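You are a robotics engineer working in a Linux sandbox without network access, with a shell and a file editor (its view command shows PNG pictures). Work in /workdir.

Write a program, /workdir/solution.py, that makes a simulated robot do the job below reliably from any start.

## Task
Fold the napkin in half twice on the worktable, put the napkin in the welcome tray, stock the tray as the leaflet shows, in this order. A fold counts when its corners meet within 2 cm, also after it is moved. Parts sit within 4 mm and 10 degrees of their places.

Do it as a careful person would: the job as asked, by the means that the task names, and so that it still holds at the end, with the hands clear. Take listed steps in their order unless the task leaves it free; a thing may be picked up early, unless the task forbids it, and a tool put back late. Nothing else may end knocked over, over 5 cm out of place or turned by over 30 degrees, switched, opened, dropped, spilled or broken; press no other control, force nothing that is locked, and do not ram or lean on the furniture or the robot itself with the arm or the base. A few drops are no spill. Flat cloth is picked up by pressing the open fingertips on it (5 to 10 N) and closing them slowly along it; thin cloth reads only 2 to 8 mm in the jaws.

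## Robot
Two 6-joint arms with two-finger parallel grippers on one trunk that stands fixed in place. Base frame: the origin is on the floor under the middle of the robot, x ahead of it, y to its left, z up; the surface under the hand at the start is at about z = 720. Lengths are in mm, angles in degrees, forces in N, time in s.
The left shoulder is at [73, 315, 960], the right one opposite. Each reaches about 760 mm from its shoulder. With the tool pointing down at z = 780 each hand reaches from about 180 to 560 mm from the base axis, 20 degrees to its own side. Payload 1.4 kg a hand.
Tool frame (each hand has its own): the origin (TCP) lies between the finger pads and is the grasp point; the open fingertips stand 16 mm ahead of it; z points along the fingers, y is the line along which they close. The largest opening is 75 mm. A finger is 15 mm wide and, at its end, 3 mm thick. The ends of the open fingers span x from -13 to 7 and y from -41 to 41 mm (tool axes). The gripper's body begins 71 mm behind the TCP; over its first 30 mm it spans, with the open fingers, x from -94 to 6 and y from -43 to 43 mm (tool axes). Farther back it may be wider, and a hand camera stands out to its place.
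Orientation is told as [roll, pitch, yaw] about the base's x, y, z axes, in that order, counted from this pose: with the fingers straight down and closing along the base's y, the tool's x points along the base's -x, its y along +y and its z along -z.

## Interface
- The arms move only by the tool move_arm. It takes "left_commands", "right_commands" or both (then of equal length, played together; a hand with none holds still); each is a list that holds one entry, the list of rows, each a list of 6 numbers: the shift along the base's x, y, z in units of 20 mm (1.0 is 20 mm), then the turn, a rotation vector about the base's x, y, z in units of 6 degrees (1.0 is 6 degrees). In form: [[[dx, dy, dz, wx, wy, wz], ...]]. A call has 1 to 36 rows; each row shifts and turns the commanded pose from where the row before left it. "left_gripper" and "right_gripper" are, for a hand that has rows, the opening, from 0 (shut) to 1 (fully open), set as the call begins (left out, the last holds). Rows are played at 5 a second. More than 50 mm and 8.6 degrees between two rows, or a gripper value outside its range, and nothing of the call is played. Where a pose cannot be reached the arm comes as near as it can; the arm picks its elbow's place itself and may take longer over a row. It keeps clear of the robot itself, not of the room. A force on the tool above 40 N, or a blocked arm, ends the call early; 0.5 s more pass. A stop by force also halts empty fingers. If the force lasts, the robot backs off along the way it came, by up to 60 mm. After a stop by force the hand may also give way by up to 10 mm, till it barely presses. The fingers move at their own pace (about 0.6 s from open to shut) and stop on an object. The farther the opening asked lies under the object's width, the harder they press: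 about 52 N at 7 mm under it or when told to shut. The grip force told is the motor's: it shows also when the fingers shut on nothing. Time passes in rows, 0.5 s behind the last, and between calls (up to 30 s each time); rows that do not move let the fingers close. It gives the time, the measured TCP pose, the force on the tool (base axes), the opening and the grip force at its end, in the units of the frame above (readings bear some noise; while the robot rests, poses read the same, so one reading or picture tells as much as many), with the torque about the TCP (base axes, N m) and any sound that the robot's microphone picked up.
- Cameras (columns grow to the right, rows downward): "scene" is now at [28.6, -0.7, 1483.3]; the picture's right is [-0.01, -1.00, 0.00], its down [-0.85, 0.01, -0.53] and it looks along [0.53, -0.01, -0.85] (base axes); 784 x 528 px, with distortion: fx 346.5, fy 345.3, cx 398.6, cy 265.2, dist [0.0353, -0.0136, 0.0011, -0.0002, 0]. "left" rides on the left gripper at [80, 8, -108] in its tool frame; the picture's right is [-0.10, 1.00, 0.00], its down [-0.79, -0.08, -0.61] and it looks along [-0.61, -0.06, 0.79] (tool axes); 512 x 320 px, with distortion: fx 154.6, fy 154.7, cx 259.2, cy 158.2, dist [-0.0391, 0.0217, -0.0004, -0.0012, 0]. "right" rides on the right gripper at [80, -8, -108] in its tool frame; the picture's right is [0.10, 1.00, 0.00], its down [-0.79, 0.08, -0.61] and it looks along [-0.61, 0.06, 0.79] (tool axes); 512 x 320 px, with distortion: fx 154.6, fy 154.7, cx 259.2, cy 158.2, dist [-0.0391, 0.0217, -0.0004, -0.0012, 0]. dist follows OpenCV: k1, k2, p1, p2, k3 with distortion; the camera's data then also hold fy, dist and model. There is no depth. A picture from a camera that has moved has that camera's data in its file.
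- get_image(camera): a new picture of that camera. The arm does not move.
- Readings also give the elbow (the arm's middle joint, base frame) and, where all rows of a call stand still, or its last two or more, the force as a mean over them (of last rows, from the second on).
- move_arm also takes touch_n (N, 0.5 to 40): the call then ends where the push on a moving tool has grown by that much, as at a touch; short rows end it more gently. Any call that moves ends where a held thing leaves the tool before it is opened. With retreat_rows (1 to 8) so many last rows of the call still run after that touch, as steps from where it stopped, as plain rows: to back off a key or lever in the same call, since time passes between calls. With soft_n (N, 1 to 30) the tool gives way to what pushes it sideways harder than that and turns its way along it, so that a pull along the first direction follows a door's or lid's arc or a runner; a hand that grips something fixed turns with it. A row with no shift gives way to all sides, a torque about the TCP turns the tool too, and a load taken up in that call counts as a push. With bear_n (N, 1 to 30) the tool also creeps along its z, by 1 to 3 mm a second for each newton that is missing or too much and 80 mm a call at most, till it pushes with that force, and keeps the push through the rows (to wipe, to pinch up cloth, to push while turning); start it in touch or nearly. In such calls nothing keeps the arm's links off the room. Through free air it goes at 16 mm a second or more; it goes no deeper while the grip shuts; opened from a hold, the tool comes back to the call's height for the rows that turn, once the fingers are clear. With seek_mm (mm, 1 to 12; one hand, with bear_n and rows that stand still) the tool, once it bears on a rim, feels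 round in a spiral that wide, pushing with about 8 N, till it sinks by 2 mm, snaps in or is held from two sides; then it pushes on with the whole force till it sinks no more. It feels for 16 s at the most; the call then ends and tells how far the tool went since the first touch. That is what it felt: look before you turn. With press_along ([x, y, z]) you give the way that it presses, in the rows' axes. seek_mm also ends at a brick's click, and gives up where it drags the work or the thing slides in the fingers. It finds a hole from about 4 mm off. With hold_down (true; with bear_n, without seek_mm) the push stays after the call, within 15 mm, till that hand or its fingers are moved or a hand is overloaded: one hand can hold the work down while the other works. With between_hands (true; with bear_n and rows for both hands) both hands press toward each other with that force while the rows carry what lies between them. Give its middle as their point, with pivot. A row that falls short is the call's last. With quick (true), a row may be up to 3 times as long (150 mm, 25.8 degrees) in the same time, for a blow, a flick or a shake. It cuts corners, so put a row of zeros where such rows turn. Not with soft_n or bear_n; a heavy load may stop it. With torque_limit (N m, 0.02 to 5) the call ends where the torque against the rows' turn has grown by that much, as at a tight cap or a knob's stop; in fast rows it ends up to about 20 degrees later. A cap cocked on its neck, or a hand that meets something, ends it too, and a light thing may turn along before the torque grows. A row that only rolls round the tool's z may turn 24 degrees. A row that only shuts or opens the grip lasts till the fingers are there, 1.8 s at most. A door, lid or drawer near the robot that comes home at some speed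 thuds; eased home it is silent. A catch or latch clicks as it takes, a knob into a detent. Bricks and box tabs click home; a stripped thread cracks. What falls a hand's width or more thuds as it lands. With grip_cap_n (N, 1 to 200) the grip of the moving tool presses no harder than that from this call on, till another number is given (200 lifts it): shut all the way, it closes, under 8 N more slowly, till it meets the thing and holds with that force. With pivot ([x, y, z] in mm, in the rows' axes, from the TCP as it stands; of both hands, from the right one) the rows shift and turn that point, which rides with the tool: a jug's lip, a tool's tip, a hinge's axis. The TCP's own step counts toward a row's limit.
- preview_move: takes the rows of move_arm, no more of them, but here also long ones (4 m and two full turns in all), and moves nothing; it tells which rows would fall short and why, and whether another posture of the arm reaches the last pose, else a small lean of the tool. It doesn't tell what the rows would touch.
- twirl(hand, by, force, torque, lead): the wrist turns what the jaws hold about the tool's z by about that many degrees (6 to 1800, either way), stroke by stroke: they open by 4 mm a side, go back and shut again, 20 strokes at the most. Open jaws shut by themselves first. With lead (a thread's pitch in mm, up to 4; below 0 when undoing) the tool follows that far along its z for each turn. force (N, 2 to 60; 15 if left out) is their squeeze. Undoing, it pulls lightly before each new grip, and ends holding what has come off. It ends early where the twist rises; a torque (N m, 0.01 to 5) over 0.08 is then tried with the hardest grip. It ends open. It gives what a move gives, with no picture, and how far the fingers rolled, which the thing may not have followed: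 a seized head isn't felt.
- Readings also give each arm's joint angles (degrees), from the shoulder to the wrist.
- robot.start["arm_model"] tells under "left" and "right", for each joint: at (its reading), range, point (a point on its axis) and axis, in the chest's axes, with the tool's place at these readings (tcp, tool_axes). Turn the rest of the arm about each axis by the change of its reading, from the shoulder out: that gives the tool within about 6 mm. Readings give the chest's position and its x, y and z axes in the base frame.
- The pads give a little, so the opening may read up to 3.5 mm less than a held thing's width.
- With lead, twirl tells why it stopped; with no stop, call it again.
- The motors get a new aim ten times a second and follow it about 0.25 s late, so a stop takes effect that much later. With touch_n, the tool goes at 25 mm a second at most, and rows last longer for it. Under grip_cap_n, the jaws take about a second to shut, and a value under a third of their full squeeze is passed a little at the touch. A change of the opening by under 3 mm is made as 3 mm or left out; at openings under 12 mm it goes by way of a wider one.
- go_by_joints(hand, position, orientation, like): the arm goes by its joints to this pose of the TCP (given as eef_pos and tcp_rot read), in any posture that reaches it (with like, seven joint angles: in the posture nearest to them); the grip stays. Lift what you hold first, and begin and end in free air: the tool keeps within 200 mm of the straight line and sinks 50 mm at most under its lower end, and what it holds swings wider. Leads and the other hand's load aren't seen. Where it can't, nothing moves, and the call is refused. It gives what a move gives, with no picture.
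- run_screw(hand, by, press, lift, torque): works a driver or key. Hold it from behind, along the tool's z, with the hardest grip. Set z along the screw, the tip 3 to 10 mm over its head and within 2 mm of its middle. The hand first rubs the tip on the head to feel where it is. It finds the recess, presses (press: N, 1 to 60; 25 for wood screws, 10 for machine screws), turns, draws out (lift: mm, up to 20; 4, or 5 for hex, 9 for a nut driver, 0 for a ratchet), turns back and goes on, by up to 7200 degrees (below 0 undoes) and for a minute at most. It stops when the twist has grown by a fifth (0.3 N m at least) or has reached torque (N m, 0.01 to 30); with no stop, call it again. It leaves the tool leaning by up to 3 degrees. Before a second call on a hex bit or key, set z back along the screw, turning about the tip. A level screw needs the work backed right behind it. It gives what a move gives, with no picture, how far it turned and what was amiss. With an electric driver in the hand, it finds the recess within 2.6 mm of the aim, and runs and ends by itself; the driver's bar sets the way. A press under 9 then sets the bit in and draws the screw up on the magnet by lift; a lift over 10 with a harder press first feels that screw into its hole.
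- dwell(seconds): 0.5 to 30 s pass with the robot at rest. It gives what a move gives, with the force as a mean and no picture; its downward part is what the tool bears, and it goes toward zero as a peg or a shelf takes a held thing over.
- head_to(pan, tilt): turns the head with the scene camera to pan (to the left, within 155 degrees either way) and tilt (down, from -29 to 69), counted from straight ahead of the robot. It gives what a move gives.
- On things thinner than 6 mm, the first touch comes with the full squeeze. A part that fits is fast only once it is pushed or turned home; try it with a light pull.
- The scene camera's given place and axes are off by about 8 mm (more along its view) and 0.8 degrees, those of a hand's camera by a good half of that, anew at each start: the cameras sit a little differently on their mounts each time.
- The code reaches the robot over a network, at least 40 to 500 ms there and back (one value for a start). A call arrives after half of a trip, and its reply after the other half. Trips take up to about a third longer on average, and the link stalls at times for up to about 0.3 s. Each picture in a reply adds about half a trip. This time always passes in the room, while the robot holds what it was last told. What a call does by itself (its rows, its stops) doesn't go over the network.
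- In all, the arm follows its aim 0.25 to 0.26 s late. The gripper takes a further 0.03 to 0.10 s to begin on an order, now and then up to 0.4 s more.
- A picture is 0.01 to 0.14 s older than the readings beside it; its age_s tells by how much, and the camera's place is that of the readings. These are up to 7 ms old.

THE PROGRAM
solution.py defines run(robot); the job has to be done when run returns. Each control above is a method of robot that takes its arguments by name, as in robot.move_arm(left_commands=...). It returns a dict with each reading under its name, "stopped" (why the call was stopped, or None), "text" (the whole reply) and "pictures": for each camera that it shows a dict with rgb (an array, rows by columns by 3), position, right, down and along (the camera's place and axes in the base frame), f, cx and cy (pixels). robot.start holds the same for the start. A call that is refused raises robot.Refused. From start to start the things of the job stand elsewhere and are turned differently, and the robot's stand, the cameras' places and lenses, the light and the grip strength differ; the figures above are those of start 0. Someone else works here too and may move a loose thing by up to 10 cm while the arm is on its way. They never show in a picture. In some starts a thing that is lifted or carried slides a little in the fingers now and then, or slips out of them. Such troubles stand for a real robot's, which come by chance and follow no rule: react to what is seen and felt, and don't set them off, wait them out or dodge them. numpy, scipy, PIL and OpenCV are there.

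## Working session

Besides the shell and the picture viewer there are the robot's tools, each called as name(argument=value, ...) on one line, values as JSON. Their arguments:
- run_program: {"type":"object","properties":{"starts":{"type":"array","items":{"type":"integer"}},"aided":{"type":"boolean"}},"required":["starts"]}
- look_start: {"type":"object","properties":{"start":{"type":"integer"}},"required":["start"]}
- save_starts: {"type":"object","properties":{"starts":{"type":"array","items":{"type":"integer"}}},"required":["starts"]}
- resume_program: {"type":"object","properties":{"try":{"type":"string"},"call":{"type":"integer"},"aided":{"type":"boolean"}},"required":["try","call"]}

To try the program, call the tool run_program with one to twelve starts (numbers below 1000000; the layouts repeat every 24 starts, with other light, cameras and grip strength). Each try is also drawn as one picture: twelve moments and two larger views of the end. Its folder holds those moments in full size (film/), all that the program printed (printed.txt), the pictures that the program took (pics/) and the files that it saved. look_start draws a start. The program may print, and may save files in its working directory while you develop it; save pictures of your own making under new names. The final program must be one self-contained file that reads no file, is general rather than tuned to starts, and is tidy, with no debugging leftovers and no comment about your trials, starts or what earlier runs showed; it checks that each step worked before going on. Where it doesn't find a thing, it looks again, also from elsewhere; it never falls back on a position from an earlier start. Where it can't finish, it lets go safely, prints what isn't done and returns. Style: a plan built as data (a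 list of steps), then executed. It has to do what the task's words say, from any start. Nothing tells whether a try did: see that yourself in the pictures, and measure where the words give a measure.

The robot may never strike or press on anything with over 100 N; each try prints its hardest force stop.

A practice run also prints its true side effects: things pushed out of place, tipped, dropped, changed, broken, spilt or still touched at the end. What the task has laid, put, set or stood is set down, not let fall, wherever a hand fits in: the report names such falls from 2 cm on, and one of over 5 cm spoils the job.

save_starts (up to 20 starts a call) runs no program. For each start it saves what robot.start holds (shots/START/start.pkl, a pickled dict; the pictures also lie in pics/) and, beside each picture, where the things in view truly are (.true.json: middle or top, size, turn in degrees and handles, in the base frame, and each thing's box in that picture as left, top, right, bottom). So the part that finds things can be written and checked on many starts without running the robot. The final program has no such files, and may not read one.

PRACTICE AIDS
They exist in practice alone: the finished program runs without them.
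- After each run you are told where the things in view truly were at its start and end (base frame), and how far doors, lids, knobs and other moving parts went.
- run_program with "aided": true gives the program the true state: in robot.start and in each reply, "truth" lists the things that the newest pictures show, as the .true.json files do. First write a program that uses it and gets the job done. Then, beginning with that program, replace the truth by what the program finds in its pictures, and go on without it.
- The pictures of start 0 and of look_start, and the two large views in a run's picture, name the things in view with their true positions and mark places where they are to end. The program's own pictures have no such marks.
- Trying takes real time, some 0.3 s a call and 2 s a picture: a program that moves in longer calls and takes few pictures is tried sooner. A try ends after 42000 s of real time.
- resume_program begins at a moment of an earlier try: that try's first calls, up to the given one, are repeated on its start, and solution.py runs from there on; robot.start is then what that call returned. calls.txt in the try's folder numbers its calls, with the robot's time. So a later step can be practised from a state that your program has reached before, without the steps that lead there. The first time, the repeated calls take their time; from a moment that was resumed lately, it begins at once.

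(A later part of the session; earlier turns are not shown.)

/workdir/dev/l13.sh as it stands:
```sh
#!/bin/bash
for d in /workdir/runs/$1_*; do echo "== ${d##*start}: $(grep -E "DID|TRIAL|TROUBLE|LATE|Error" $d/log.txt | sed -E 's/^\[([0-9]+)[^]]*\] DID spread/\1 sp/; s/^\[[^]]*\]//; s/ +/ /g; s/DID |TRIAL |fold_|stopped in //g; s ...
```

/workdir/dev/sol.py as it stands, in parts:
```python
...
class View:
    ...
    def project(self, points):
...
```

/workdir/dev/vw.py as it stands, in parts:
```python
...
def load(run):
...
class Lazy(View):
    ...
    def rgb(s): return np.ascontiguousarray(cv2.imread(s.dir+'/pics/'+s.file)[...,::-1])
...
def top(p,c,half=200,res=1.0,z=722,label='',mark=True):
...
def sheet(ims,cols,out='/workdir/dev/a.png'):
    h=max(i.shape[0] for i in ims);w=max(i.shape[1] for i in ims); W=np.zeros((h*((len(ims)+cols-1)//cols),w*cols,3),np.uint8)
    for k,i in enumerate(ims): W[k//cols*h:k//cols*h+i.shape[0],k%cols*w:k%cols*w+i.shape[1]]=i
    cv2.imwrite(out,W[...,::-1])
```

```bash
cd /workdir/dev; cat src/m_napkin.py
```

```text
# ---------------------------------------------------------------- handling the napkin

HALF = NAPKIN / 2
DIAGONAL = math.sqrt(2) * HALF
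DRAG_HEIGHT = 14.0
TRAIL = 140.0
TRAY_SHIFT = 36.0
MOST_HANDLINGS = 110


@dataclass
class Pinch:
    """Where the fingertips meet the cloth, and the hand's yaw, opening and lean there.

    An `exact` pinch lies on a border between two stripes, by which the hand's picture guides it.
    `anchor` points to a finger that is to stay in place.
    """
    point: np.ndarray
    yaw: float
    opening: float = 50.0
    lean: float = 0.0
    cost: float = 0.0
    press: float = 8.0
    squeeze: float = 60.0
    exact: bool = False
    anchor: np.ndarray = None
    slide: np.ndarray = None

    @property
    def pose(self):
        return by_nib(self.point, tool(self.yaw, self.lean))


@dataclass
class Lay:
    """A planned lift of the napkin through the stops of `rise`, and its way down through the points of `slope`.

    A stop gives, for each hand, the point of its nib and its orientation. `across` points from the right hand to the left.
    `turns` tell how the hands are turned at each point of the slope.
    """
    pinches: dict
    rise: list
    across: np.ndarray
    widest: float
    slope: list
    turns: list

    @property
    def top(self):
        return np.mean([point for point, _ in self.rise[-1].values()], axis=0)

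    def stop(self, middle, span, turned=np.eye(3)):
        return {arm: (middle + arm.side * span / 2 * self.across, turned @ R) for arm, (_, R) in self.rise[-1].items()}

    def descent(self, span):
        return [self.stop(point, span, turned) for point, turned in zip(self.slope, self.turns)]


class ClothWork(Worker):
    """Pinching, hanging and laying cloth."""

    grips = failures = ()
    handlings = 0

    def see_cloth(self):
        self.observe()
        self.lane = self.find_lane()
        self.kept_free = [patch_of_table(self.lane, X, 2 * NAPKIN, NAPKIN + 120)]
        return first([self.cloth], 'the napkin is not seen')

    def taken(self):
        """Points along the outlines of all that stands on the table."""
        return np.vstack([footprint(solid) for solid in self.things(self.tray) + [self.tray.hull]])

    def from_lane(self, part):
        return min(patch_of_table(self.lane - 10 * X, X, NAPKIN + 70, NAPKIN).distance(footprint(solid)).min() for solid in part.solids())

    def find_lane(self):
        """The middle of the place between the tray and the board on which the open napkin is worked."""
        outlines = [footprint(solid) for solid in (self.tray.hull, *self.board.solids())]

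        def merit(middle):
            tray, board = (patch_of_table(middle, X, NAPKIN + 40, NAPKIN).distance(outline).min() for outline in outlines)
            return min(tray - 8, board + 4, 40) - abs(middle[1]) / 8

        return max((np.array([max(self.table.low[0] + 168, 420), y, TABLE_Z]) for y in range(-220, 221, 4)), key=merit)

    def pinch_options(self, arm, wish, spread, leans):
        """Pinches like the wished one that an arm can make with both fingertips on the table, each with the arm's shape."""
        options, out = [], bearing(wish.point - arm.chain.base)
        for change, flip in itertools.product(range(-spread, spread + 1, 10), (0, 180)):
            yaw, last = out + wrap(wish.yaw + change + flip - out), None
            for lean in sorted(leans, key=abs) if abs(yaw - out) < (90 if spread > 20 else 130) else []:
                if spread > 20 and last is not None and lean < last + 15:
                    continue
                cost = (change / (5 + spread / 4)) ** 2 + (lean / 35) ** 2 + (lean / 36) ** 6 + (abs(yaw - out) / 100) ** 4
                pinch = replace(wish, yaw=yaw, lean=lean, cost=cost)
                if self.can_press(arm, pinch) and self.can_rise(arm, pinch.pose):
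                    last = lean
                    options.append((pinch, arm.shape(arm.joints(pinch.pose), wish.opening)))
        return options

    def can_press(self, arm, pinch):
        if pinch.slide is not None and not self.can_press(arm, replace(pinch, point=pinch.point + pinch.slide, slide=None)):
            return False
        q = arm.joints(pinch.pose, margin=9)
        if q is None or arm.joints(shifted(pinch.pose, -8 * Z), margin=7) is None:
            return False
        shape = arm.shape(q, pinch.opening)
        return clearance(shape, self.solids(self.board)) > 7 and clearance(shape, self.board.solids()) > 2

    def can_rise(self, arm, pose):
        try:
            return all(self.leaned(arm, nib_of(pose) + by * Z, pose[1], 7.0) for by in (70, 170))
        except Trouble:
            return False

    def choose_pinches(self, wishes, spread, leans=range(-25, 41, 5)):
        """The best pinches like the wished ones that the hands can make together."""
        if sum(arm.side * wish.point[1] for arm, wish in wishes.items()) < -40 and len(wishes) > 1:
            return None
        options = [self.pinch_options(arm, wish, spread, leans) for arm, wish in wishes.items()]
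        best, least = None, np.inf
        for choice in sorted(itertools.product(*options), key=lambda c: sum(pinch.cost for pinch, _ in c)):
            pinches, shapes = zip(*choice)
            cost = sum(pinch.cost for pinch in pinches)
            if cost > least:
                break
            gap = gap_between(*shapes) if len(shapes) > 1 else np.inf
            cost += 0.2 * max(ARM_GAP + 12 - gap, 0)
            if gap > ARM_GAP and cost < least:
                best, least = dict(zip(wishes, pinches)), cost
        return best

    def holding(self, stop, margins=(11.0,)):
        """Poses for a stop, leaned as reach and room need it."""
        for margin, gap, least in itertools.product(margins, (ARM_GAP + 10, ARM_GAP), (-30, 10, 20, 30, 40)):
            try:
                poses = {arm: self.leaned(arm, point, R, margin, least, margin, 4.0) for arm, (point, R) in stop.items()}
            except Trouble:
                continue
            if self.gap(poses, 5) > gap - 11 + margin:
                return poses
        raise Trouble('the hands cannot hold the napkin there')

    def clear_between(self, start, end):
        """Whether the arms have room on the straight way between two sets of poses."""
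        for t in (0.5, 0.25, 0.75):
            poses = {arm: blend(start[arm], end[arm], t) for arm in start}
            joints = {arm: arm.joints(pose, margin=5) for arm, pose in poses.items()}
            if any(q is None or self.room(arm, q, 4.0) < 5 for arm, q in joints.items()) or self.gap(poses, 5) < ARM_GAP - 6:
                return False
        return True

    def carry(self, stops, **options):
        poses = [self.holding(stop, (11.0, 7.0, 3.0)) for stop in stops]
        self.body.move({arm: [p[arm] for p in poses] for arm in stops[0]}, **options)

    def approach(self, pinches):
        """Brings open fingertips to just above the cloth. Returns the poses in which they will touch it."""
        self.travel({arm: self.raised(arm, pinch.pose, 70) for arm, pinch in pinches.items()},
                    {arm: pinch.opening for arm, pinch in pinches.items()})
        for arm in pinches:
            self.look(arm)
        poses = {arm: self.leaned(arm, pinch.point, pinch.pose[1], 6.0) for arm, pinch in pinches.items()}
        self.hover(poses)
        return poses

    def hover(self, poses, move=True):
        over = {arm: shifted(pose, 12 * Z) for arm, pose in poses.items()}
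        if move:
            self.body.move({arm: [pose] for arm, pose in over.items()}, pace=18)
        self.body.settle(over, within=1.2, rounds=3, degrees=1.0)

    def off_border(self, arm, pinch):
        """How far beyond the border of an exact pinch the middle of the fingertips is, along their closing line."""
        across, tips = heading(pinch.yaw + 90), arm.pose[0] + arm.pose[1] @ TIP_APEXES.mean(0)
        phase = stripe_phase(self.glance(arm), arm.own_pixels(), at_height(tips, min(tips[2], TABLE_Z + 2)), across)
        return wrap(phase - math.copysign(CHECK / 4, self.cloth.phase(pinch.point, across)), CHECK)

    def press(self, pinches):
        """Presses open fingertips on the cloth, anew where they miss an exact pinch. Returns their poses."""
        poses = self.approach(pinches)

        def correct(arm, hovered, miss):
            across = heading(pinches[arm].yaw + 90)
            poses[arm] = shifted(poses[arm], ((hovered - poses[arm][0]) @ across - miss) * across)

        for arm in [arm for arm, pinch in pinches.items() if pinch.exact]:
            miss = self.off_border(arm, pinches[arm])
            HOOK('miss', 'hover', arm, pinches[arm], miss)
            correct(arm, arm.pose[0], miss)
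            self.hover({arm: poses[arm]}, abs(miss) > 4)
        arms = list(pinches)
        for allowed in (3.0, 3.5, 4.0, np.inf):
            hovered = {arm: arm.pose[0] for arm in arms}
            self.body.move({arm: [shifted(poses[arm], -2 * Z)] for arm in arms}, pace=8, rest=3, pressing=True,
                           push={arm: -pinches[arm].press * (Z + 0.6 * flat(poses[arm][1][:, 2])) for arm in arms})
            misses = {arm: self.off_border(arm, pinches[arm]) for arm in arms if pinches[arm].exact}
            for arm, miss in misses.items():
                HOOK('miss', 'press', arm, pinches[arm], miss)
            arms = [arm for arm, miss in misses.items() if abs(miss) > allowed]
            if not arms:
                break
            for arm in arms:
                correct(arm, hovered[arm], misses[arm])
            self.body.move({arm: [shifted(arm.pose, 12 * Z)] for arm in arms}, pace=8)
            self.hover({arm: poses[arm] for arm in arms})
        return poses

    def shut_on_anchor(self, arm, pinch):
        """Shuts the fingers in steps, which the hand follows, so that the anchored finger draws nothing along."""
        start, opening = arm.pose, arm.opening
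        for share in (1 / 3, 2 / 3, 1):
            self.body.play({arm: arm.along_line(shifted(start, share * opening / 2 * pinch.anchor))}, pace=10, rest=2, pressing=True,
                           grips={arm: (1 - share) * opening}, grip_cap_n=pinch.squeeze)
            HOOK('note', ('anchor', arm.opening, round((arm.pose[0] - start[0]) @ pinch.anchor - (opening - arm.opening) / 2, 1)))

    def pinch(self, pinches, lift=25.0):
        """Presses open fingertips on the cloth, shuts them and lifts."""
        poses, like = self.press(pinches), next(iter(pinches.values()))
        HOOK('pressed', poses)
        if like.anchor is not None:
            self.shut_on_anchor(*pinches, like)
        for _ in range(2):
            if not self.body.grip({arm: 0 for arm in poses}, rows=int(4 + max(arm.opening for arm in poses) / 6), grip_cap_n=like.squeeze)['stopped']:
                break
        HOOK('shut')
        self.body.move({arm: [self.raised(arm, pose, lift)] for arm, pose in poses.items()}, pace=15)
        HOOK('lifted')
        self.check_held(poses)

    @staticmethod
    def holds_cloth(arm):
        return 0.3 < arm.opening < 24 and arm.squeeze > 1

    def check_held(self, arms):
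        if not all(map(self.holds_cloth, arms)):
            raise Trouble('the napkin is not in the fingers')

    def let_go(self, arms, opening=30):
        if arms:
            self.grips = [nib_of(arm.pose) for arm in arms]
            self.body.grip({arm: max(opening, arm.opening) for arm in arms}, rows=3)
            self.lift_off(arms)

    def lift_off(self, arms):
        self.body.move({arm: [self.raised(arm, arm.pose, 35), self.raised(arm, shifted(arm.pose, 25 * arm.side * Y), 70)]
                        for arm in arms}, pace=20, rest=0)

    def stretch(self, lay):
        """Moves the hands apart till the cloth between them is taut. Returns how far apart they are."""
        def span():
            return (nib_of(self.left.pose) - nib_of(self.right.pose)) @ lay.across

        while span() < lay.widest - 6:
            before, step = span(), min(lay.widest / 8, lay.widest - span())
            self.carry([lay.stop(lay.top, before + step)], pace=10, pressing=True)
            self.check_held(self.arms)
            if span() < before + 0.5 * step:
                break
        return span()

    def plan_lay(self, pinches, slope, across, widest=0.0, follow=None, rolls=(0,) * 12):
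        """How to lift the napkin and draw it down a slope, with the hands abreast along `across`.

        The hands turn by the share `follow` of the cloth's turn; without it they turn as suits their reach.
        """
        middle = np.mean([pinch.point for pinch in pinches.values()], axis=0)
        top = at_height((middle + slope[0]) / 2, slope[0][2])
        line = sum(arm.side * (pinch.point - middle) for arm, pinch in pinches.items())
        spin = wrap(bearing(across) - bearing(line)) if widest else 0.0
        span = widest and np.clip(0.95 * norm(line), min(160, widest - 8), widest - 8)
        for share in (follow,) if follow else (1.0, 0.6, 0.2):
            rise = [{} for _ in range(4)]
            for arm, pinch in pinches.items():
                yaw, lean = pinch.yaw + share * spin, pinch.lean
                if not follow:
                    yaw, lean = -arm.side * share * np.clip(-arm.side * (pinch.yaw + spin), -35, 110), 0
                for stop, t, up in zip(rise, (0.1, 0.4, 0.7, 1), (0.45, 0.75, 0.9, 1)):
                    aside = arm.side * (norm(line) + t * (span - norm(line))) / 2 * heading(bearing(line) + t * spin)
                    stop[arm] = (middle + (top - middle) * [t, t, up] + aside,
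                                 tool(pinch.yaw + t * (yaw - pinch.yaw), pinch.lean + t * (lean - pinch.lean)))
            lay = Lay(pinches, rise, heading(bearing(line) + spin), widest, slope, [turn(np.radians(roll) * Y) for roll in rolls])
            if self.can_lay(lay, span):
                return lay
        return None

    def can_hold(self, stops, margin=11.0):
        try:
            return all(self.holding(stop, (margin,)) for stop in stops)
        except Trouble:
            return False

    def can_lay(self, lay, span):
        stops = [stop for apart in {span, lay.widest} for stop in lay.descent(apart)[::-1] + [lay.stop(lay.top, apart)]]
        return self.can_hold(stops + lay.rise) and all(self.clear_between(a, b) for a, b in itertools.pairwise(map(self.holding, lay.descent(span))))

    def lay(self, lay):
        """Takes hold of the napkin, hangs it and lays it down again."""
        HOOK('plan', lay.pinches)
        arms = list(lay.pinches)
        self.handlings += 1
        try:
            self.pinch(lay.pinches)
            self.carry(lay.rise, pace=28)
            self.check_held(arms)
            span = self.stretch(lay) - lay.widest / 80 if lay.widest else 0
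            self.carry(lay.descent(span)[:1], pace=22, rest=3, loaded=True)
            self.check_held(arms)
            HOOK('hang')
            self.carry(lay.descent(span)[1:], pace=18, loaded=True)
< truncated lines 313-504 >
...])
        raise Trouble(complaint)

    def tray_shift(self):
        """How far to draw the tray: aside where the napkin lacks room beside it, and nearer where pockets are hard to reach."""
        (near, right), tray = self.table.low, footprint(self.tray.hull)
        seats = np.array([flat(Tray.seat(self.tray.rack, pocket)[0]) for pocket in range(len(POCKETS))])

        def merit(shift):
            moved = tray + shift
            width = footprint(self.board.solids()[0])[:, 1].min() - moved[moved[:, 0] < near + 350, 1].max(initial=-1e3)
            reach = np.linalg.norm(seats + shift - self.right.chain.base, axis=1).max()
            outside = np.maximum([near + 10, right + 10] - moved[:, :2].min(0), 0).sum()
            effort = 0.45 * min(norm(shift), TRAY_SHIFT) + (norm(shift) > TRAY_SHIFT + 1) * (10 + 0.2 * norm(shift))
            return min(width, 365) - max(reach - 560, 0) - outside - effort

        return max([0 * X] + [by * heading(angle) for by in (TRAY_SHIFT, 70, 100, 130) for angle in range(0, 360, 15)], key=merit)

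    def draw_tray(self, goal, spin=0.0):
        """Takes the tray by its rim and draws its middle to a point."""
        arm, tray, (w, h) = self.right, self.tray, TRAY_HALF
        shift, R = flat(goal - tray.centre), turn(np.radians(spin) * Z)

        def moved(pose):
            return tray.centre + shift + R @ (pose[0] - tray.centre), R @ pose[1]

        def cost(pinch):
            to_cloth = np.linalg.norm(self.cloth.outline - pinch.point, axis=1).min() if self.cloth else np.inf
            return pinch.cost + abs(np.cross(pinch.point - tray.centre, unit(shift))[2]) / 100 + max(35 - to_cloth, 0) / 5

        walls = [((x, RIM / 2 - h), 0) for x in (0, -60, 60)] + [((side * (w - RIM / 2), y), 90) for side in (1, -1) for y in (0, -65, -130)]
        pinch = first(sorted((pinch for place, yaw in walls
                              for pinch, _ in self.pinch_options(arm, Pinch(tray.at(*place, RIM_Z - 11), tray.yaw + yaw, 36), 0, range(0, 41, 10))
                              if arm.joints(moved(pinch.pose), margin=7) is not None), key=cost), 'the rim of the tray is out of reach')
        HOOK('note', ('shift', shift.round(), spin, pinch.point.round(), pinch.lean))
        try:
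            self.approach({arm: replace(pinch, point=pinch.point + 10 * Z)})
            self.body.move({arm: [pinch.pose]}, pace=8)
            self.body.grip({arm: 0}, rows=6, grip_cap_n=25)
            if abs(arm.opening - RIM) < 5:
                end = moved(arm.pose)
                self.body.move({arm: [end]}, pace=5, rest=2, bear=2 * unit(shift))
                self.tray = replace(tray, centre=tray.centre + shift + flat(arm.pose[0] - end[0]), yaw=tray.yaw + spin)
        finally:
            self.body.grip({arm: 30}, rows=3)
            self.body.move({arm: [self.raised(arm, arm.pose, 50)]}, pace=12)

    def shift_tray(self):
        """Draws the tray a little way, where that is needed."""
        self.home, goal = self.tray, self.tray.centre + self.tray_shift()
        for _ in range(3):
            if norm(goal - self.tray.centre) > 15:
                with contextlib.suppress(Trouble):
                    self.draw_tray(goal)
                self.observe()

    def return_tray(self):
        """Draws the tray back, if it has gone far from where it stood."""
        for _ in range(6):
            self.observe()
            off, spin = self.tray.centre - self.home.centre, wrap(self.home.yaw - self.tray.yaw)
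            if norm(off) + 70 * abs(math.radians(spin)) < 46 and abs(spin) < 20:
                return
            with contextlib.suppress(Trouble):
                self.draw_tray(self.home.centre + 10 * unit(off), np.clip(spin, -15, 15))
        raise Trouble('the tray does not get back to its place')

    def in_order(self, cloth):
        """The napkin's corners, counter-clockwise, with the side that was last held between the second and the third."""
        corners = cloth.corners()
        k = np.linalg.norm((corners + np.roll(corners, -1, axis=0)) / 2 - np.mean(self.grips or corners[:1], axis=0), axis=1).argmin()
        return np.roll(corners, 1 - k, axis=0)

    def from_tip(self, cloth):
        """The napkin's corners, counter-clockwise, from the one that was last held."""
        corners = cloth.corners()
        return np.roll(corners, -np.linalg.norm(corners - np.mean(self.grips or corners[:1], axis=0), axis=1).argmin(), axis=0)

    def measures(self, order=in_order):
        """The lengths of the napkin's sides and the bluntness of its corners."""
        corners = order(self, self.cloth)
        return (np.linalg.norm(np.roll(corners, -1, axis=0) - corners, axis=1),
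                np.linalg.norm(corners[:, None] - self.cloth.outline, axis=-1).min(1))

    def lies_open(self):
        if len(self.grips) < 2 or self.cloth.area < (0.94 - self.leeway / 200) * NAPKIN ** 2:
            return False
        (a, b, c, d), (sides, blunt) = self.in_order(self.cloth), self.measures()
        return abs(unit(b - a + c - d)[0]) > 0.85 and np.abs(sides - NAPKIN).max() < 13 + self.leeway and max(blunt) < 10 + self.leeway / 3

    def is_strip(self):
        """Whether the napkin is folded in half with its corners together: else one layer would stand out."""
        sides, blunt = self.measures()
        return (np.abs(sides - [145, 288, 145, 291]) < np.add([9, 13, 9, 13], self.leeway)).all() and max(blunt[[0, 3]]) < 14 + self.leeway

    def is_packet(self):
        """Whether the napkin is folded twice with its corners together."""
        sides, blunt = self.measures(NapkinWork.from_tip)
        return np.abs(sides - 149).max() < 11 + self.leeway and blunt[2] < 12 + self.leeway

    def lies_in_tray(self):
        inside = np.abs((self.cloth.outline - self.tray.bed) @ self.tray.axes)[:, :2] < BED_LONG / 2 + 3
        return inside.all() and (np.abs(self.cloth.sides() - 150) < 19 + self.leeway).all()

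    def over_edge(self, end, hanging, dip):
        """The way for hanging cloth down in front of the table and then over the edge, which strokes it flat."""
        near = self.table.low[0]
        x, onto = max(near - 55, 204), (near + 25, 0.6 * (hanging - dip)) if dip > 0 else (near + 80, 0.75 * hanging)
        return [np.array([x, end[1], TABLE_Z + z]) for x, z in
                ((x, hanging + 45), (x, hanging - dip), onto, (end[0] - 40, 16), (end[0], 6))]

    def dips(self):
        """How far hanging cloth may be let down in front of the table."""
        return (60, -15) if self.table.low[0] > 245 else (-15,)

    def abreast(self, wishes, leans):
        return self.choose_pinches(dict(zip(self.arms, sorted(wishes, key=lambda wish: -wish.point[1]))), 0, leans)

    def tracks(self, wide, long):
        """Middles of free tracks from the table's near edge: roomy ones near the robot's middle first."""
        x, found, taken = self.table.low[0] + long / 2 + 8, [], self.taken()
        for spare, y in itertools.product((60, 30, 10, -10, -25), sorted(range(-220, 221, 5), key=abs)):
            if all(abs(y - other) >= 15 for other in found) and patch_of_table(np.array([x, y, TABLE_Z]), X, long, wide + spare).distance(taken).min() > 0:
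                found.append(y)
        return found

    def folds(self, pinches, wide, ahead):
        """Lays that take cloth by its middle line, so that its halves hang side by side."""
        for dip, y, far in itertools.product(self.dips(), self.tracks(wide, ahead), (ahead, 175)) if pinches else ():
            way = self.over_edge(np.array([self.table.low[0] + far, y, TABLE_Z]), HALF - 10, dip)
            widest = norm(pinches[self.left].point - pinches[self.right].point) + 10
            for rolls in ((0, 0, 0, 20, 20), (30, 35, 30, 20, 20)):
                yield self.plan_lay(pinches, way, Y, widest, 1.0, rolls)

    def fold_once(self):
        a, b, c, d = self.in_order(self.cloth)
        ends = self.cloth.on_border([a + HALF * unit(b - a), d + HALF * unit(c - d)], unit(b - a + c - d))
        HOOK('ends', ends)
        along = unit(ends[1] - ends[0])
        wishes = [Pinch(end + 17 * way, bearing(along), 44, exact=True) for end, way in zip(ends, (along, -along))]
        self.lay(self.planned(lambda: (lay for least in (10, 20, -25) for lay in self.folds(self.abreast(wishes, range(least, 41, 5)), NAPKIN, 195)),
                              'there is no room to fold the napkin'))
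        self.layers = 2

    def tipped_lay(self, arm, pinch, slope, rolls, last_lean):
        """How one hand lifts the strip, tips it till its corners hang lowest, and turns it to lay it down a slope."""
        top, yaw, lean = at_height(pinch.point - 90 * heading(pinch.yaw), slope[0][2]), -90 * arm.side, min(pinch.lean + 40, 60)
        rise = [{arm: (pinch.point + (top - pinch.point) * [t, t, up], tool(pinch.yaw, pinch.lean + tip * (lean - pinch.lean)))}
                for t, up, tip in ((0.15, 0.3, 0.4), (0.5, 0.55, 0.8), (1, 0.9, 1))]
        rise += [{arm: (top + t * (slope[0] - top), tool(pinch.yaw + t * (yaw - pinch.yaw), lean))} for t in (1 / 3, 2 / 3, 1)]
        leans = np.minimum(lean, [90, 90, last_lean + 10, last_lean, last_lean])
        turns = [turn(np.radians(roll) * Y) @ tool(yaw, to) @ tool(yaw, lean).T for roll, to in zip(rolls, leans)]
        lay = Lay({arm: pinch}, rise, Y, 0.0, slope, turns)
        return lay if self.can_lay(lay, 0.0) else None

    def second_folds(self, wish):
        """Lays that take the strip by the middle of its closed edge, so that all four corners hang together below the hand."""
        options = [(arm, pinch) for arm in self.arms for pinch, _ in self.pinch_options(arm, wish, 0, range(0, 41, 5))[:1]]
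        far = np.clip(490, self.table.low[0] + 215, self.table.low[0] + 250)
        for dip, (arm, pinch) in itertools.product(self.dips(), sorted(options, key=lambda option: option[1].lean + 6 * option[0].side)):
            for last_lean, y, rolls in itertools.product((40, 30), self.tracks(DIAGONAL - 35, 190)[:8], ((0, 0, 0, 20, 20), (15, 20, 15, 20, 20))):
                way = self.over_edge(np.array([far, y, TABLE_Z]), DIAGONAL - 16, dip)
                yield self.tipped_lay(arm, pinch, way, rolls, last_lean)

    def fold_again(self):
        _, b, c, _ = self.in_order(self.cloth)
        middle, outward = self.cloth.on_border([(b + c) / 2], unit(c - b))[0], np.cross(unit(c - b), Z)
        HOOK('note', ('snap', round(norm(middle - (b + c) / 2), 1)))
        wish = Pinch(middle - 19 * outward, bearing(outward), 44, press=10, exact=True)
        self.lay(self.planned(functools.partial(self.second_folds, wish), 'there is no room to fold the napkin again'))
        self.layers = 4

    def unfold_strip(self, cloth):
        """Takes the upper layer by its hem and draws the napkin out again."""
        a, b, c, d = self.in_order(cloth)
        inward = unit(b - a + c - d)
        for ends in sorted([(a, d), (d, a)], key=lambda ends: -ends[0][1]):
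            along = unit(ends[1] - ends[0])
            yield from self.drawn_out({arm: Pinch(end + 24 * way + 28 * inward, bearing(along), 36)
                                       for arm, end, way in zip(self.arms, ends, (along, -along))}, -np.sign(np.cross(along, inward)[2]), 20)

    def unfold_packet(self, cloth):
        """Takes the upper layer near its corner and hangs the napkin from there."""
        corner = self.from_tip(cloth)[2]
        for by, arm in itertools.product((46, 60, 75, 100), sorted(self.arms, key=lambda arm: -arm.side * cloth.middle[1])):
            point = corner + by * unit(cloth.middle - corner)
            yield from self.drawn_aslant(arm, Pinch(at_height(point, min(self.tray.floor(point), BED_Z) + 3), 0, 34))

    def by_tip(self):
        """A pinch with one finger on the folded napkin, against which the other one sweeps up the tip where the folds meet."""
        tip = self.from_tip(self.cloth)[0]
        inward = unit(self.cloth.middle - tip)
        point = tip + 14 * inward
        return Pinch(at_height(point, min(self.tray.floor(point), BED_Z)), bearing(inward) + 90, 52, press=10, squeeze=20, anchor=inward)

    def drag_way(self, pinch, way):
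        """The points through which the folded napkin is drawn into the tray along `way`, each with how far it has turned there."""
        tray, start, lying, t = self.tray, pinch.point, way, np.linspace(0, 1, 60)[:, None]
        for _ in range(3):
            end = tray.bed + 80 * lying
            knee = end - min(270, 0.7 * norm(flat(end - start))) * way
            curve = (1 - t) ** 3 * start + 3 * t * (1 - t) * knee + t ** 3 * end
            marks = np.r_[0, np.cumsum(np.linalg.norm(np.diff(curve, axis=0), axis=1))]
            stops, lying = [], -pinch.anchor
            for last, point in itertools.pairwise(resampled(curve, marks, np.linspace(0, marks[-1], int(marks[-1] / 30) + 2))):
                lying = unit(flat(point - last) + TRAIL * lying)
                over = np.interp(tray.hull.distance(at_height(point, TABLE_Z)), [30, 120], [RIM_Z + 28, TABLE_Z + DRAG_HEIGHT])
                stops.append((at_height(point, min(over, RIM_Z + 12 + 0.2 * norm(flat(point - end)))), wrap(bearing(lying) - bearing(-pinch.anchor))))
        return stops + [(at_height(end + 6 * lying, BED_Z + 8), stops[-1][1])]

    def drags(self, arm):
        """Pinches of the folded napkin with the stops that take it into the tray. Short ones that leave it square come first."""
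        choices = []
        for (pinch, _), veer in itertools.product(self.pinch_options(arm, self.by_tip(), 20, range(0, 46, 5)), range(-60, 61, 10)):
            stops = self.drag_way(pinch, heading(bearing(self.tray.bed - self.cloth.middle - 40 * pinch.anchor) + veer))
            askew = wrap(bearing(pinch.anchor) + stops[-1][1] - self.tray.yaw - 45, 90)
            choices.append((pinch.cost + (veer / 50) ** 2 + (askew / 10) ** 2 + (stops[-1][1] / 80) ** 2, pinch, stops))
        for _, pinch, stops in sorted(choices, key=lambda choice: choice[0]):
            axis = heading(bearing(pinch.anchor) + stops[-1][1] - 90)
            for follow, roll in itertools.product((1.0, 0.7), (20, 0)):
                plan = [{arm: (point, turn(np.radians(roll) * max(0, (i + 4 - len(stops)) / 3) * axis)
                               @ tool(pinch.yaw + follow * spin, pinch.lean * max(1 - i / 4, 0)))}
                        for i, (point, spin) in enumerate(stops)]
                if self.can_hold(plan[::-1], 7.0):
                    yield {arm: pinch}, plan

    def put_in_tray(self):
        """Takes the folded napkin by its tip and draws it over the rim."""
        pinches, plan = first(self.drags(self.right), 'the tray is out of reach')
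        HOOK('plan', pinches)
        self.handlings += 1
        try:
            self.pinch(pinches, DRAG_HEIGHT)
            self.carry(plan, pace=14, loaded=True)
            HOOK('down')
        finally:
            self.let_go(list(pinches), 26)
```

```bash
cd /workdir/dev; sed -n 313,504p src/m_napkin.py; cat src/z_job.py
```

```text
            HOOK('down')
            self.failures = ()
        except Trouble:
            self.failures += (lay.pinches,)
            self.sink([arm for arm in arms if self.holds_cloth(arm)])
            raise
        finally:
            self.let_go([arm for arm in arms if arm.opening < 20 or nib_of(arm.pose)[2] < TABLE_Z + 40])

    def sink(self, arms):
        """Takes hands that still hold cloth down to the middle of the lane, if they can get there."""
        with contextlib.suppress(Trouble):
            if arms and max(nib_of(arm.pose)[2] for arm in arms) > TABLE_Z + 45:
                middle = np.mean([nib_of(arm.pose) for arm in arms], axis=0)
                self.carry([{arm: (at_height(self.lane + nib_of(arm.pose) - middle, z), arm.pose[1]) for arm in arms}
                            for z in (middle[2], TABLE_Z + 20)], pace=25, loaded=True)


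class NapkinWork(ClothWork, PartWork):
    """Spreading and folding the napkin."""

    layers = 1
    home = None
    removals = 0
    chance = np.random.default_rng(0)

    @property
    def leeway(self):
        """How much more the napkin's shape may be off once it has been handled very often."""
        return max(self.handlings - 20, 0) / 10

    def long_slope(self, end, way, length, inside=-45):
        """A slope that starts as far back as there is room, at least so far `inside` the table's near edge."""
        room = end[0] - max(self.table.low[0] + inside, 185) if way[0] > 0 else self.table.low[0] + 345 - end[0]
        start = end - way * min(room / abs(way[0]), 1.4 * length)
        return [start + (length + 60) * Z, start + (length + 15) * Z, (start + end) / 2 + (length / 2 + 10) * Z, end + 5 * Z]

    def was_held(self, bend):
        return any(norm(flat(bend.point - grip)) < 80 for grip in self.grips)

    def drawn_out(self, wishes, side, spread=80):
        """Lays that draw the napkin out in its lane behind both hands: away from the robot (side 1) or toward it (-1)."""
        pinches = self.is_new(wishes) and self.choose_pinches(wishes, spread)
        ends = [self.lane + [side * (HALF - 8) + x, y, 0] for x, y in ((0, 0), (-12, 0), (0, 12), (0, -12), (-12, 20), (-12, -20), (25, 0))]
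        for end in ends if pinches and side > 0 and self.dips()[0] > 0 else ():
            yield self.plan_lay(pinches, self.over_edge(end, NAPKIN - 14, 130), Y, NAPKIN - 8)
        for end in ends if pinches else ():
            yield self.plan_lay(pinches, self.long_slope(end, side * X, NAPKIN - 14), Y, NAPKIN - 8)

    def hem_pinches(self, bends, side):
        """Pairs of pinches at the ends of a hem with what they lose in merit: the one that is hard to reach may move along the hem."""
        wishes = {arm: Pinch(*bend.hold) for arm, bend in zip(self.arms, bends)}
        yield 0, wishes
        far = max(self.arms, key=lambda arm: norm(wishes[arm].point - arm.chain.base))
        start, end = (bend.point for bend in (bends if far is self.left else bends[::-1]))
        inward = side * np.cross(Z, unit(bends[0].point - bends[1].point))
        for by in (60, 100):
            if norm(end - start) - by > 160:
                yield 20 + 0.8 * by, wishes | {far: Pinch(start + by * unit(end - start) + 16 * inward, bearing(inward), 44)}

    def two_hand_spreads(self, cloth, stale):
        """Lays that take the napkin by the ends of a hem and draw it out with that hem in front."""
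        choices, share = [], cloth.area / NAPKIN ** 2
        best_spin = 90 * (stale % 4 == 2 and share > 0.8)
        weight = np.interp(share, [0.5, 0.8], [0.2, 1.2]) + best_spin / 45
        for merit, start, end in cloth.hems()[:8] if share > 0.3 else cloth.far_sides():
            if min(start.hold[0][0], end.hold[0][0]) > self.table.low[0] + 15:
                held = self.was_held(start) + self.was_held(end)
                merit += (share < 0.75) * self.chance.normal(0, 15 * min(stale, 4)) - (0, 15 * stale, 250)[held]
                for side, bends in ((1, (end, start)), (-1, (start, end))):
                    spin = abs(wrap(90 * side - bearing(end.point - start.point)))
                    for loss, wishes in self.hem_pinches(bends, side) if spin < 130 else ():
                        choices.append((merit - loss - weight * abs(spin - best_spin) + 10 * side, side, wishes))
        for _, side, wishes in sorted(choices, key=lambda choice: -choice[0])[:30]:
            yield from self.drawn_out(wishes, side)

    def is_new(self, wishes):
        """Whether these pinches differ from those that have failed since the napkin last moved."""
        return not any(failed.keys() == wishes.keys() and all(norm(failed[arm].point - wish.point) < 12 for arm, wish in wishes.items())
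                       for failed in self.failures)

    def drawn_aslant(self, arm, wish):
        """Lays that draw the napkin out behind one hand."""
        pinches = self.is_new({arm: wish}) and self.choose_pinches({arm: wish}, 80)
        for angle, far in ((40, 160), (25, 140), (0, 120)) if pinches else ():
            way = heading(angle * arm.side)
            yield self.plan_lay(pinches, self.long_slope(self.lane + far * way, way, 1.2 * NAPKIN, 70), Y)

    def one_hand_spreads(self, cloth):
        """Lays that take the napkin by a sharp tip."""
        bends = [bend for bend in cloth.bends() if bend.hold[0][0] > self.table.low[0] + 15]
        for bend in sorted(bends, key=lambda bend: bend.angle - 60 * cloth.squareness(bend) + 150 * self.was_held(bend))[:4]:
            for arm in sorted(self.arms, key=lambda arm: -arm.side * bend.point[1]):
                yield from self.drawn_aslant(arm, Pinch(*bend.hold))

    def spreads(self, stale):
        """Lays that take folds out of the napkin. They differ as the count of `stale` ones, which did no good, rises."""
        cloth = self.cloth
        if self.layers == 2:
            yield from self.unfold_strip(cloth)
        if self.layers == 4:
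            yield from self.unfold_packet(cloth)
        if stale % 6 == 5 and cloth.area < 0.7 * NAPKIN ** 2:
            yield from self.one_hand_spreads(cloth)
        yield from self.two_hand_spreads(cloth, stale)
        yield from self.one_hand_spreads(cloth)
        yield from self.unfold_packet(cloth)

    def pull(self, ends):
        """Presses inside two opposite corners and draws the napkin taut. Then each hand in turn presses its corner flat."""
        way, by = unit(ends[0] - ends[1]), max(math.sqrt(2) * NAPKIN - norm(ends[0] - ends[1]), 0) / 2 + 6
        wishes = [Pinch(end - 30 * out, bearing(way), 10, slide=max(by, 20) * out) for end, out in zip(ends, (way, -way))]
        choices = filter(None, (self.choose_pinches(dict(zip(self.arms, order)), 80) for order in (wishes, wishes[::-1])))
        presses = first(sorted(choices, key=lambda two: sum(press.cost for press in two.values())), 'the corners are out of reach')
        HOOK('plan', presses)
        poses = self.approach(presses)

        def moved(arm, out, up):
            return self.leaned(arm, nib_of(arm.pose) + out * unit(presses[arm].slide) + up * Z, poses[arm][1], 3.0)

        self.body.move({arm: [shifted(pose, -Z)] for arm, pose in poses.items()}, pace=8, rest=3, push=dict.fromkeys(poses, -8 * Z), pressing=True)
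        self.body.move({arm: [moved(arm, by + 5, 0)] for arm in poses}, pace=8, rest=2, bear=-8 * Z)
        HOOK('pulled')
        for arm in poses:
            self.body.move({arm: [moved(arm, 0, 10), moved(arm, 20, 5), moved(arm, 20, 0)]}, pace=8, rest=3, push={arm: -8 * Z}, loaded=True)
        HOOK('ironed')
        self.lift_off(self.arms)

    def smooth(self):
        """Draws the napkin taut along its diagonals in turn, if it shows four corners, and for as long as that spreads it."""
        last, area = 0 * X, 0
        for count in range(4):
            cloth = self.see_cloth()
            if cloth.area < 0.74 * NAPKIN ** 2 or max(self.measures()[1]) > 22:
                return
            if count > 1 and (self.lies_open() or cloth.area < area + 1000):
                return
            ends = min(cloth.corners()[::2], cloth.corners()[1::2], key=lambda two: norm(two[0] - two[1]) + abs((two[0] - two[1]) @ last))
            self.pull(ends)
            last, area = unit(ends[0] - ends[1]), cloth.area

    def spread(self):
        """Hangs the napkin and lays it down till it lies open, at least once."""
        best = stale = 0
        self.see_cloth()
        while self.handlings < MOST_HANDLINGS:
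            try:
                self.clear_lane()
                self.lay(self.planned(functools.partial(self.spreads, stale), 'the napkin offers no place to take it by'))
                self.layers = 1
                self.smooth()
            except Trouble as trouble:
                HOOK('trouble', trouble)
                self.handlings += 1
            area = self.see_cloth().area
            if self.lies_open():
                return
            best, stale = (area, 0) if area > best + 2000 else (0.98 * best, stale + 1)
        raise Trouble('the napkin does not come to lie open')

    def put_aside(self, part):
        """Takes a part out of the napkin's way, if it has not failed too often."""
        self.removals += 1
        if self.removals < 16:
            with contextlib.suppress(Trouble):
                self.make(part, functools.partial(self.way_aside, part, np.array([self.table.low[0] + 110, self.lane[1] + 400, TABLE_Z])))
            self.see_cloth()

    def clear_lane(self):
        for _ in range(3):
            part = min(self.loose, key=self.from_lane)
            if self.from_lane(part) < 16:
                self.put_aside(part)

    def planned(self, plans, complaint):
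        """The first of the plans. Parts near the lane are taken away where that makes one possible."""
        for _ in range(3):
            loose = self.loose
            nearest = sorted(loose, key=self.from_lane)
            for count in range(4):
                self.loose = nearest[count:]
                try:
                    plan = next(filter(None, plans()), None)
                finally:
                    self.loose = loose
                if plan:
                    break
            if not plan:
                break
            if not count:
                return plan
            self.put_aside(nearest[count - 1])
# ---------------------------------------------------------------- the job


@dataclass
class Step:
    """A step of the job. `shape` tells whether the napkin looks as it should after it; if not, the napkin is begun anew."""
    text: str
    work: callable
    arguments: tuple = ()
    shape: callable = None


class Job(NapkinWork):
    """Carries out a plan."""

    def napkin_step(self, step, before):
        """Tells whether a step on the napkin worked. It is tried again while the napkin keeps the shape from the step before."""
        for _ in range(3):
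            grips = self.grips
            try:
                step.work(self)
            except Trouble as trouble:
                HOOK('trouble', trouble)
                self.grips = grips
                self.handlings += 1
                self.see_cloth()
            else:
                self.see_cloth()
                HOOK('did', step, step.shape(self))
                if step.shape(self):
                    return True
            if not (before.shape and before.shape(self)):
                break
        return False

    def carry_out(self, plan):
        """Does the steps in their order. `done` counts those that hold."""
        self.done = 0
        while self.done < len(plan):
            step = plan[self.done]
            if step.shape is None:
                step.work(self, *step.arguments)
            elif not self.napkin_step(step, plan[self.done - 1]):
                self.done = next(k for k, other in enumerate(plan) if other.shape)
                if self.handlings >= MOST_HANDLINGS:
                    raise Trouble('the corners of the napkin do not come together')
                continue
            self.done += 1

    def withdraw(self):
        """Lets go of what the hands hold, tidies up and takes the hands away."""
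        for action in (*(functools.partial(self.rid_of, arm) for arm in self.arms), self.return_tray, self.park):
                action()


# The leaflet's steps, with the pocket of each part.
LEAFLET = {'the flask': [(FLASK, 0)],
           'the jars': [(CRANBERRY, 1), (APRICOT, 2), (HONEY, 3)],
           'the heart and the bell': [(HEART, 6), (BELL, 5)],
           'the cups': [(CUP, 4), (CUP, 7)]}
PLAN = [Step('find the things on the table', Job.survey, [kind for items in LEAFLET.values() for kind, _ in items]),
        Step('make room beside the tray', Job.shift_tray),
        Step('spread the napkin', Job.spread, shape=Job.lies_open),
        Step('fold the napkin in half', Job.fold_once, shape=Job.is_strip),
        Step('fold the napkin in half again', Job.fold_again, shape=Job.is_packet),
        Step('put the napkin in the tray', Job.put_in_tray, shape=Job.lies_in_tray),
        *(Step(f'set {name} in the tray', Job.stock_all, items) for name, items in LEAFLET.items()),
        Step('check the parts in the tray', Job.check_stock),
        Step('leave the tray where it stood', Job.return_tray)]


def run(robot):
    job = Job(robot)
    try:
        job.carry_out(PLAN)
    except Exception as trouble:
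        HOOK('trouble', trouble)
        job.withdraw()
        print(f'Stopped: {trouble}. Not done:', '; '.join(step.text for step in PLAN[job.done:]))
    else:
        print('The napkin is folded twice and lies in the stocked tray.')


HOOK=lambda *a: None
```

```bash
cd /workdir/dev; ./l13.sh 122; cat vw.py; cat t183.py
```

```text
== 1056: 117 sp +; once + [ 9, 17,; first - [55, 7, 97, 40, 45, 92]; again - [74, 20, 68, 8, 16, 82];274 sp +; once - [11, 19,; !row 5 (left hand): the held thing left t; !row 4 (left hand): the held thing left t; LATE;
== 1058: 130 sp +; once + [ 29, 7,; first - [19, 29, 24, 13, 42, 7]; !no rehang ['napkin_step', 'g', 'again', ; !the napkin is not in the fingers ['sprea; !the corners are out of reach ['spread', ; LATE;
== 1059:  !the napkin is not in the fingers ['sprea;458 sp +; LATE;
== 1061: 91 sp +; once + [ 1, 4,; again + [45, 45, 7, 2, 44, 46]; !the napkin is not in the fingers ['g', '; put_in_tray + [38, 44, 5, 11, 37, 46]; !the bell is not in the fingers ['stock',;
== 1063:  !the corners are out of reach ['spread', ;134 sp +; once + [ 15, 4,; first - [65, 55, 15, 4, 51, 69]; again + [11, 10, 11, 7, 10, 17]; put_in_tray - [5, 6, 14, 5, 10, 11]; !row 4 (right hand): the held thing left ;336 sp +; once + [ 4, 12,; first - [14, 25, 53, 78, 60, 74]; again - [20, 23, 113, 106, 101, 121]; !row 5 (right hand): the held thing left ; LATE;
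== 1065: 126 sp +; once + [ 14, 12,; first - [63, 33, 35, 15, 28, 67]; again - [40, 36, 15, 15, 32, 45]; !the napkin is not in the fingers ['sprea; !the napkin is not in the fingers ['sprea; !the corners are out of reach ['spread', ; LATE;
== 1068:  !the corners are out of reach ['spread', ;118 sp +; once + [ 13, 4,; first - [3, 5, 9, 2, 7, 5]; !no rehang ['napkin_step', 'g', 'again', ;255 sp +; once + [ 11, 6,; first - [15, 11, 11, 10, 20, 12]; !no rehang ['napkin_step', 'g', 'again', ; LATE;
== 1070:  !the napkin is not in the fingers ['sprea; !the hands cannot hold the napkin there [;307 sp +; once + [ 5, 12,; first - [48, 16, 26, 43, 43, 11]; !the napkin is not in the fingers ['again; !the napkin is not in the fingers ['sprea; LATE;
== 1072:  !row 5 (left hand): the force on the tool;115 sp +; once + [ 6, 7,; first - [43, 54, 15, 8, 51, 45]; again - [49, 46, 9, 5, 42, 54];272 sp +; once - [ 30, 12,; LATE;
== 1073:  !the napkin is not in the fingers ['sprea; !the napkin is not in the fingers ['sprea; !row 7 (left hand): the held thing left t; LATE;
== 1076: 120 sp +; once + [ 18, 7,; first - [18, 34, 28, 43, 13, 61]; again - [12, 38, 26, 49, 14, 59]; !row 4 (right hand): the held thing left ; !the napkin is not in the fingers ['sprea;342 sp +; once + [5, 9,; first - [23, 24, 12, 10, 18, 31]; again - [31, 25, 44, 47, 71, 23]; LATE;
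== 1078: 102 sp +; once + [ 9, 7,; first - [18, 9, 17, 9, 5, 25]; again - [8, 25, 21, 7, 23, 7];386 sp +; once + [ 4, 20,; LATE;
import sys,pickle,glob; sys.path.insert(0,'/workdir/dev')
from sol import *
def load(run):
    d=glob.glob(f'/workdir/runs/{run}')[0]; F=glob.glob(d+'/pics.pkl') or sorted(glob.glob(d+'/pics.part.*'))
    P=pickle.loads(b''.join(open(f,'rb').read() for f in F))
    import os
    calls=[int(l.split()[0]) for l in open(d+'/calls.txt') if 'get_image' in l]
    files=sorted((f for f in os.listdir(d+'/pics') if f.endswith('png') and not f.startswith('000')),key=lambda f:int(f.split('_')[0])); M=dict(zip(calls,files))
    if len(files)<len(calls): c=calls[-len(files):]; o=c[1]-int(P[0]['view'].file.split('_')[0]); M={k-o:f for k,f in zip(c,files)}
    for p in P:
        if p['view'].rgb is None:
            f=M[int(p['view'].file.split('_')[0])]; assert f.split('_')[1]==p['view'].file.split('_')[1]; p['view'].file=f
            v=p['view']; del v.rgb; v.__class__=Lazy; v.dir=d
            if p.get('hand') is not None and p['hand'].ndim==1: p['hand']=np.unpackbits(p['hand']).reshape(320,512)>0
    return P
class Lazy(View):
    def rgb(s): return np.ascontiguousarray(cv2.imread(s.dir+'/pics/'+s.file)[...,::-1])
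def tr(p,name):
    T=[t for t in p['truth'] or [] if t['name']==name and 'centre' in t]; return T[0] if T else None
def top(p,c,half=200,res=1.0,z=722,label='',mark=True):
    s=np.arange(half,-half,-res); x,y=np.meshgrid(c[0]+s,c[1]+s,indexing='ij'); v=p['view']
    P=np.stack([x,y,np.full(x.shape,z)],-1); uv=v.project(P)
    im=cv2.remap(v.rgb,uv[...,0].astype('f4'),uv[...,1].astype('f4'),cv2.INTER_CUBIC)
    t=tr(p,'napkin')
    if t and mark:
        for i,k in enumerate(t['own_corners']):
            k=v.p+(np.array(k)-v.p)*(z-v.p[2])/(k[2]-v.p[2]); q=(int((c[1]+half-k[1])/res),int((c[0]+half-k[0])/res))
            cv2.circle(im,q,3,(0,0,255),-1); cv2.putText(im,str(i),(q[0]+5,q[1]),0,.5,(0,0,255),1)
    cv2.putText(im,label,(3,14),0,.5,(0,90,0),2); return im
def sheet(ims,cols,out='/workdir/dev/a.png'):
    h=max(i.shape[0] for i in ims);w=max(i.shape[1] for i in ims); W=np.zeros((h*((len(ims)+cols-1)//cols),w*cols,3),np.uint8)
    for k,i in enumerate(ims): W[k//cols*h:k//cols*h+i.shape[0],k%cols*w:k%cols*w+i.shape[1]]=i
    cv2.imwrite(out,W[...,::-1])
from vw import *
ims=[]
for r in sys.argv[1:]:
    P=load(r+'*')
    for p in P:
        if p['tag']=='stage': ims.append(cv2.resize(p['view'].rgb[170:430,350:620],None,fx=1.4,fy=1.4,interpolation=cv2.INTER_CUBIC))
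        if p['tag']=='hstage' and p['stage'] in('hang',): ims.append(p['view'].rgb[:,80:440])
    p=[p for p in P if p.get('seen')][-1]; ims.append(top(p,p['cloth'].middle,125,.7))
sheet(ims,6)
```

```bash
cd /workdir/dev; cat > t190.py <<'E'
from vw import *
ims=[]
for r in sys.argv[1:]:
    P=load(r+'*')
    for i,p in enumerate(P):
        if p['tag']=='stage' and p['stage']=='hang' and p['layers']==2 and list(p['pinches'])[0].exact:
            v=p['view']; uv=v.project(p['poses'][0][0]-[0,0,80]).astype(int)
            im=cv2.resize(v.rgb[max(uv[1]-100,0):uv[1]+100,uv[0]-100:uv[0]+100],None,fx=1.5,fy=1.5,interpolation=cv2.INTER_CUBIC); cv2.putText(im,r[-4:],(3,14),0,.5,(255,0,0),2); ims.append(im)
            q=[q for q in P[i:] if q.get('seen')]
            if q: q=q[0]; ims.append(top(q,q['cloth'].middle,125,.83))
sheet(ims,6)
E
python t190.py 122_start{1056,1058,1061,1063,1065,1068,1070,1072,1076,1078}
```

```text
(no output)
```

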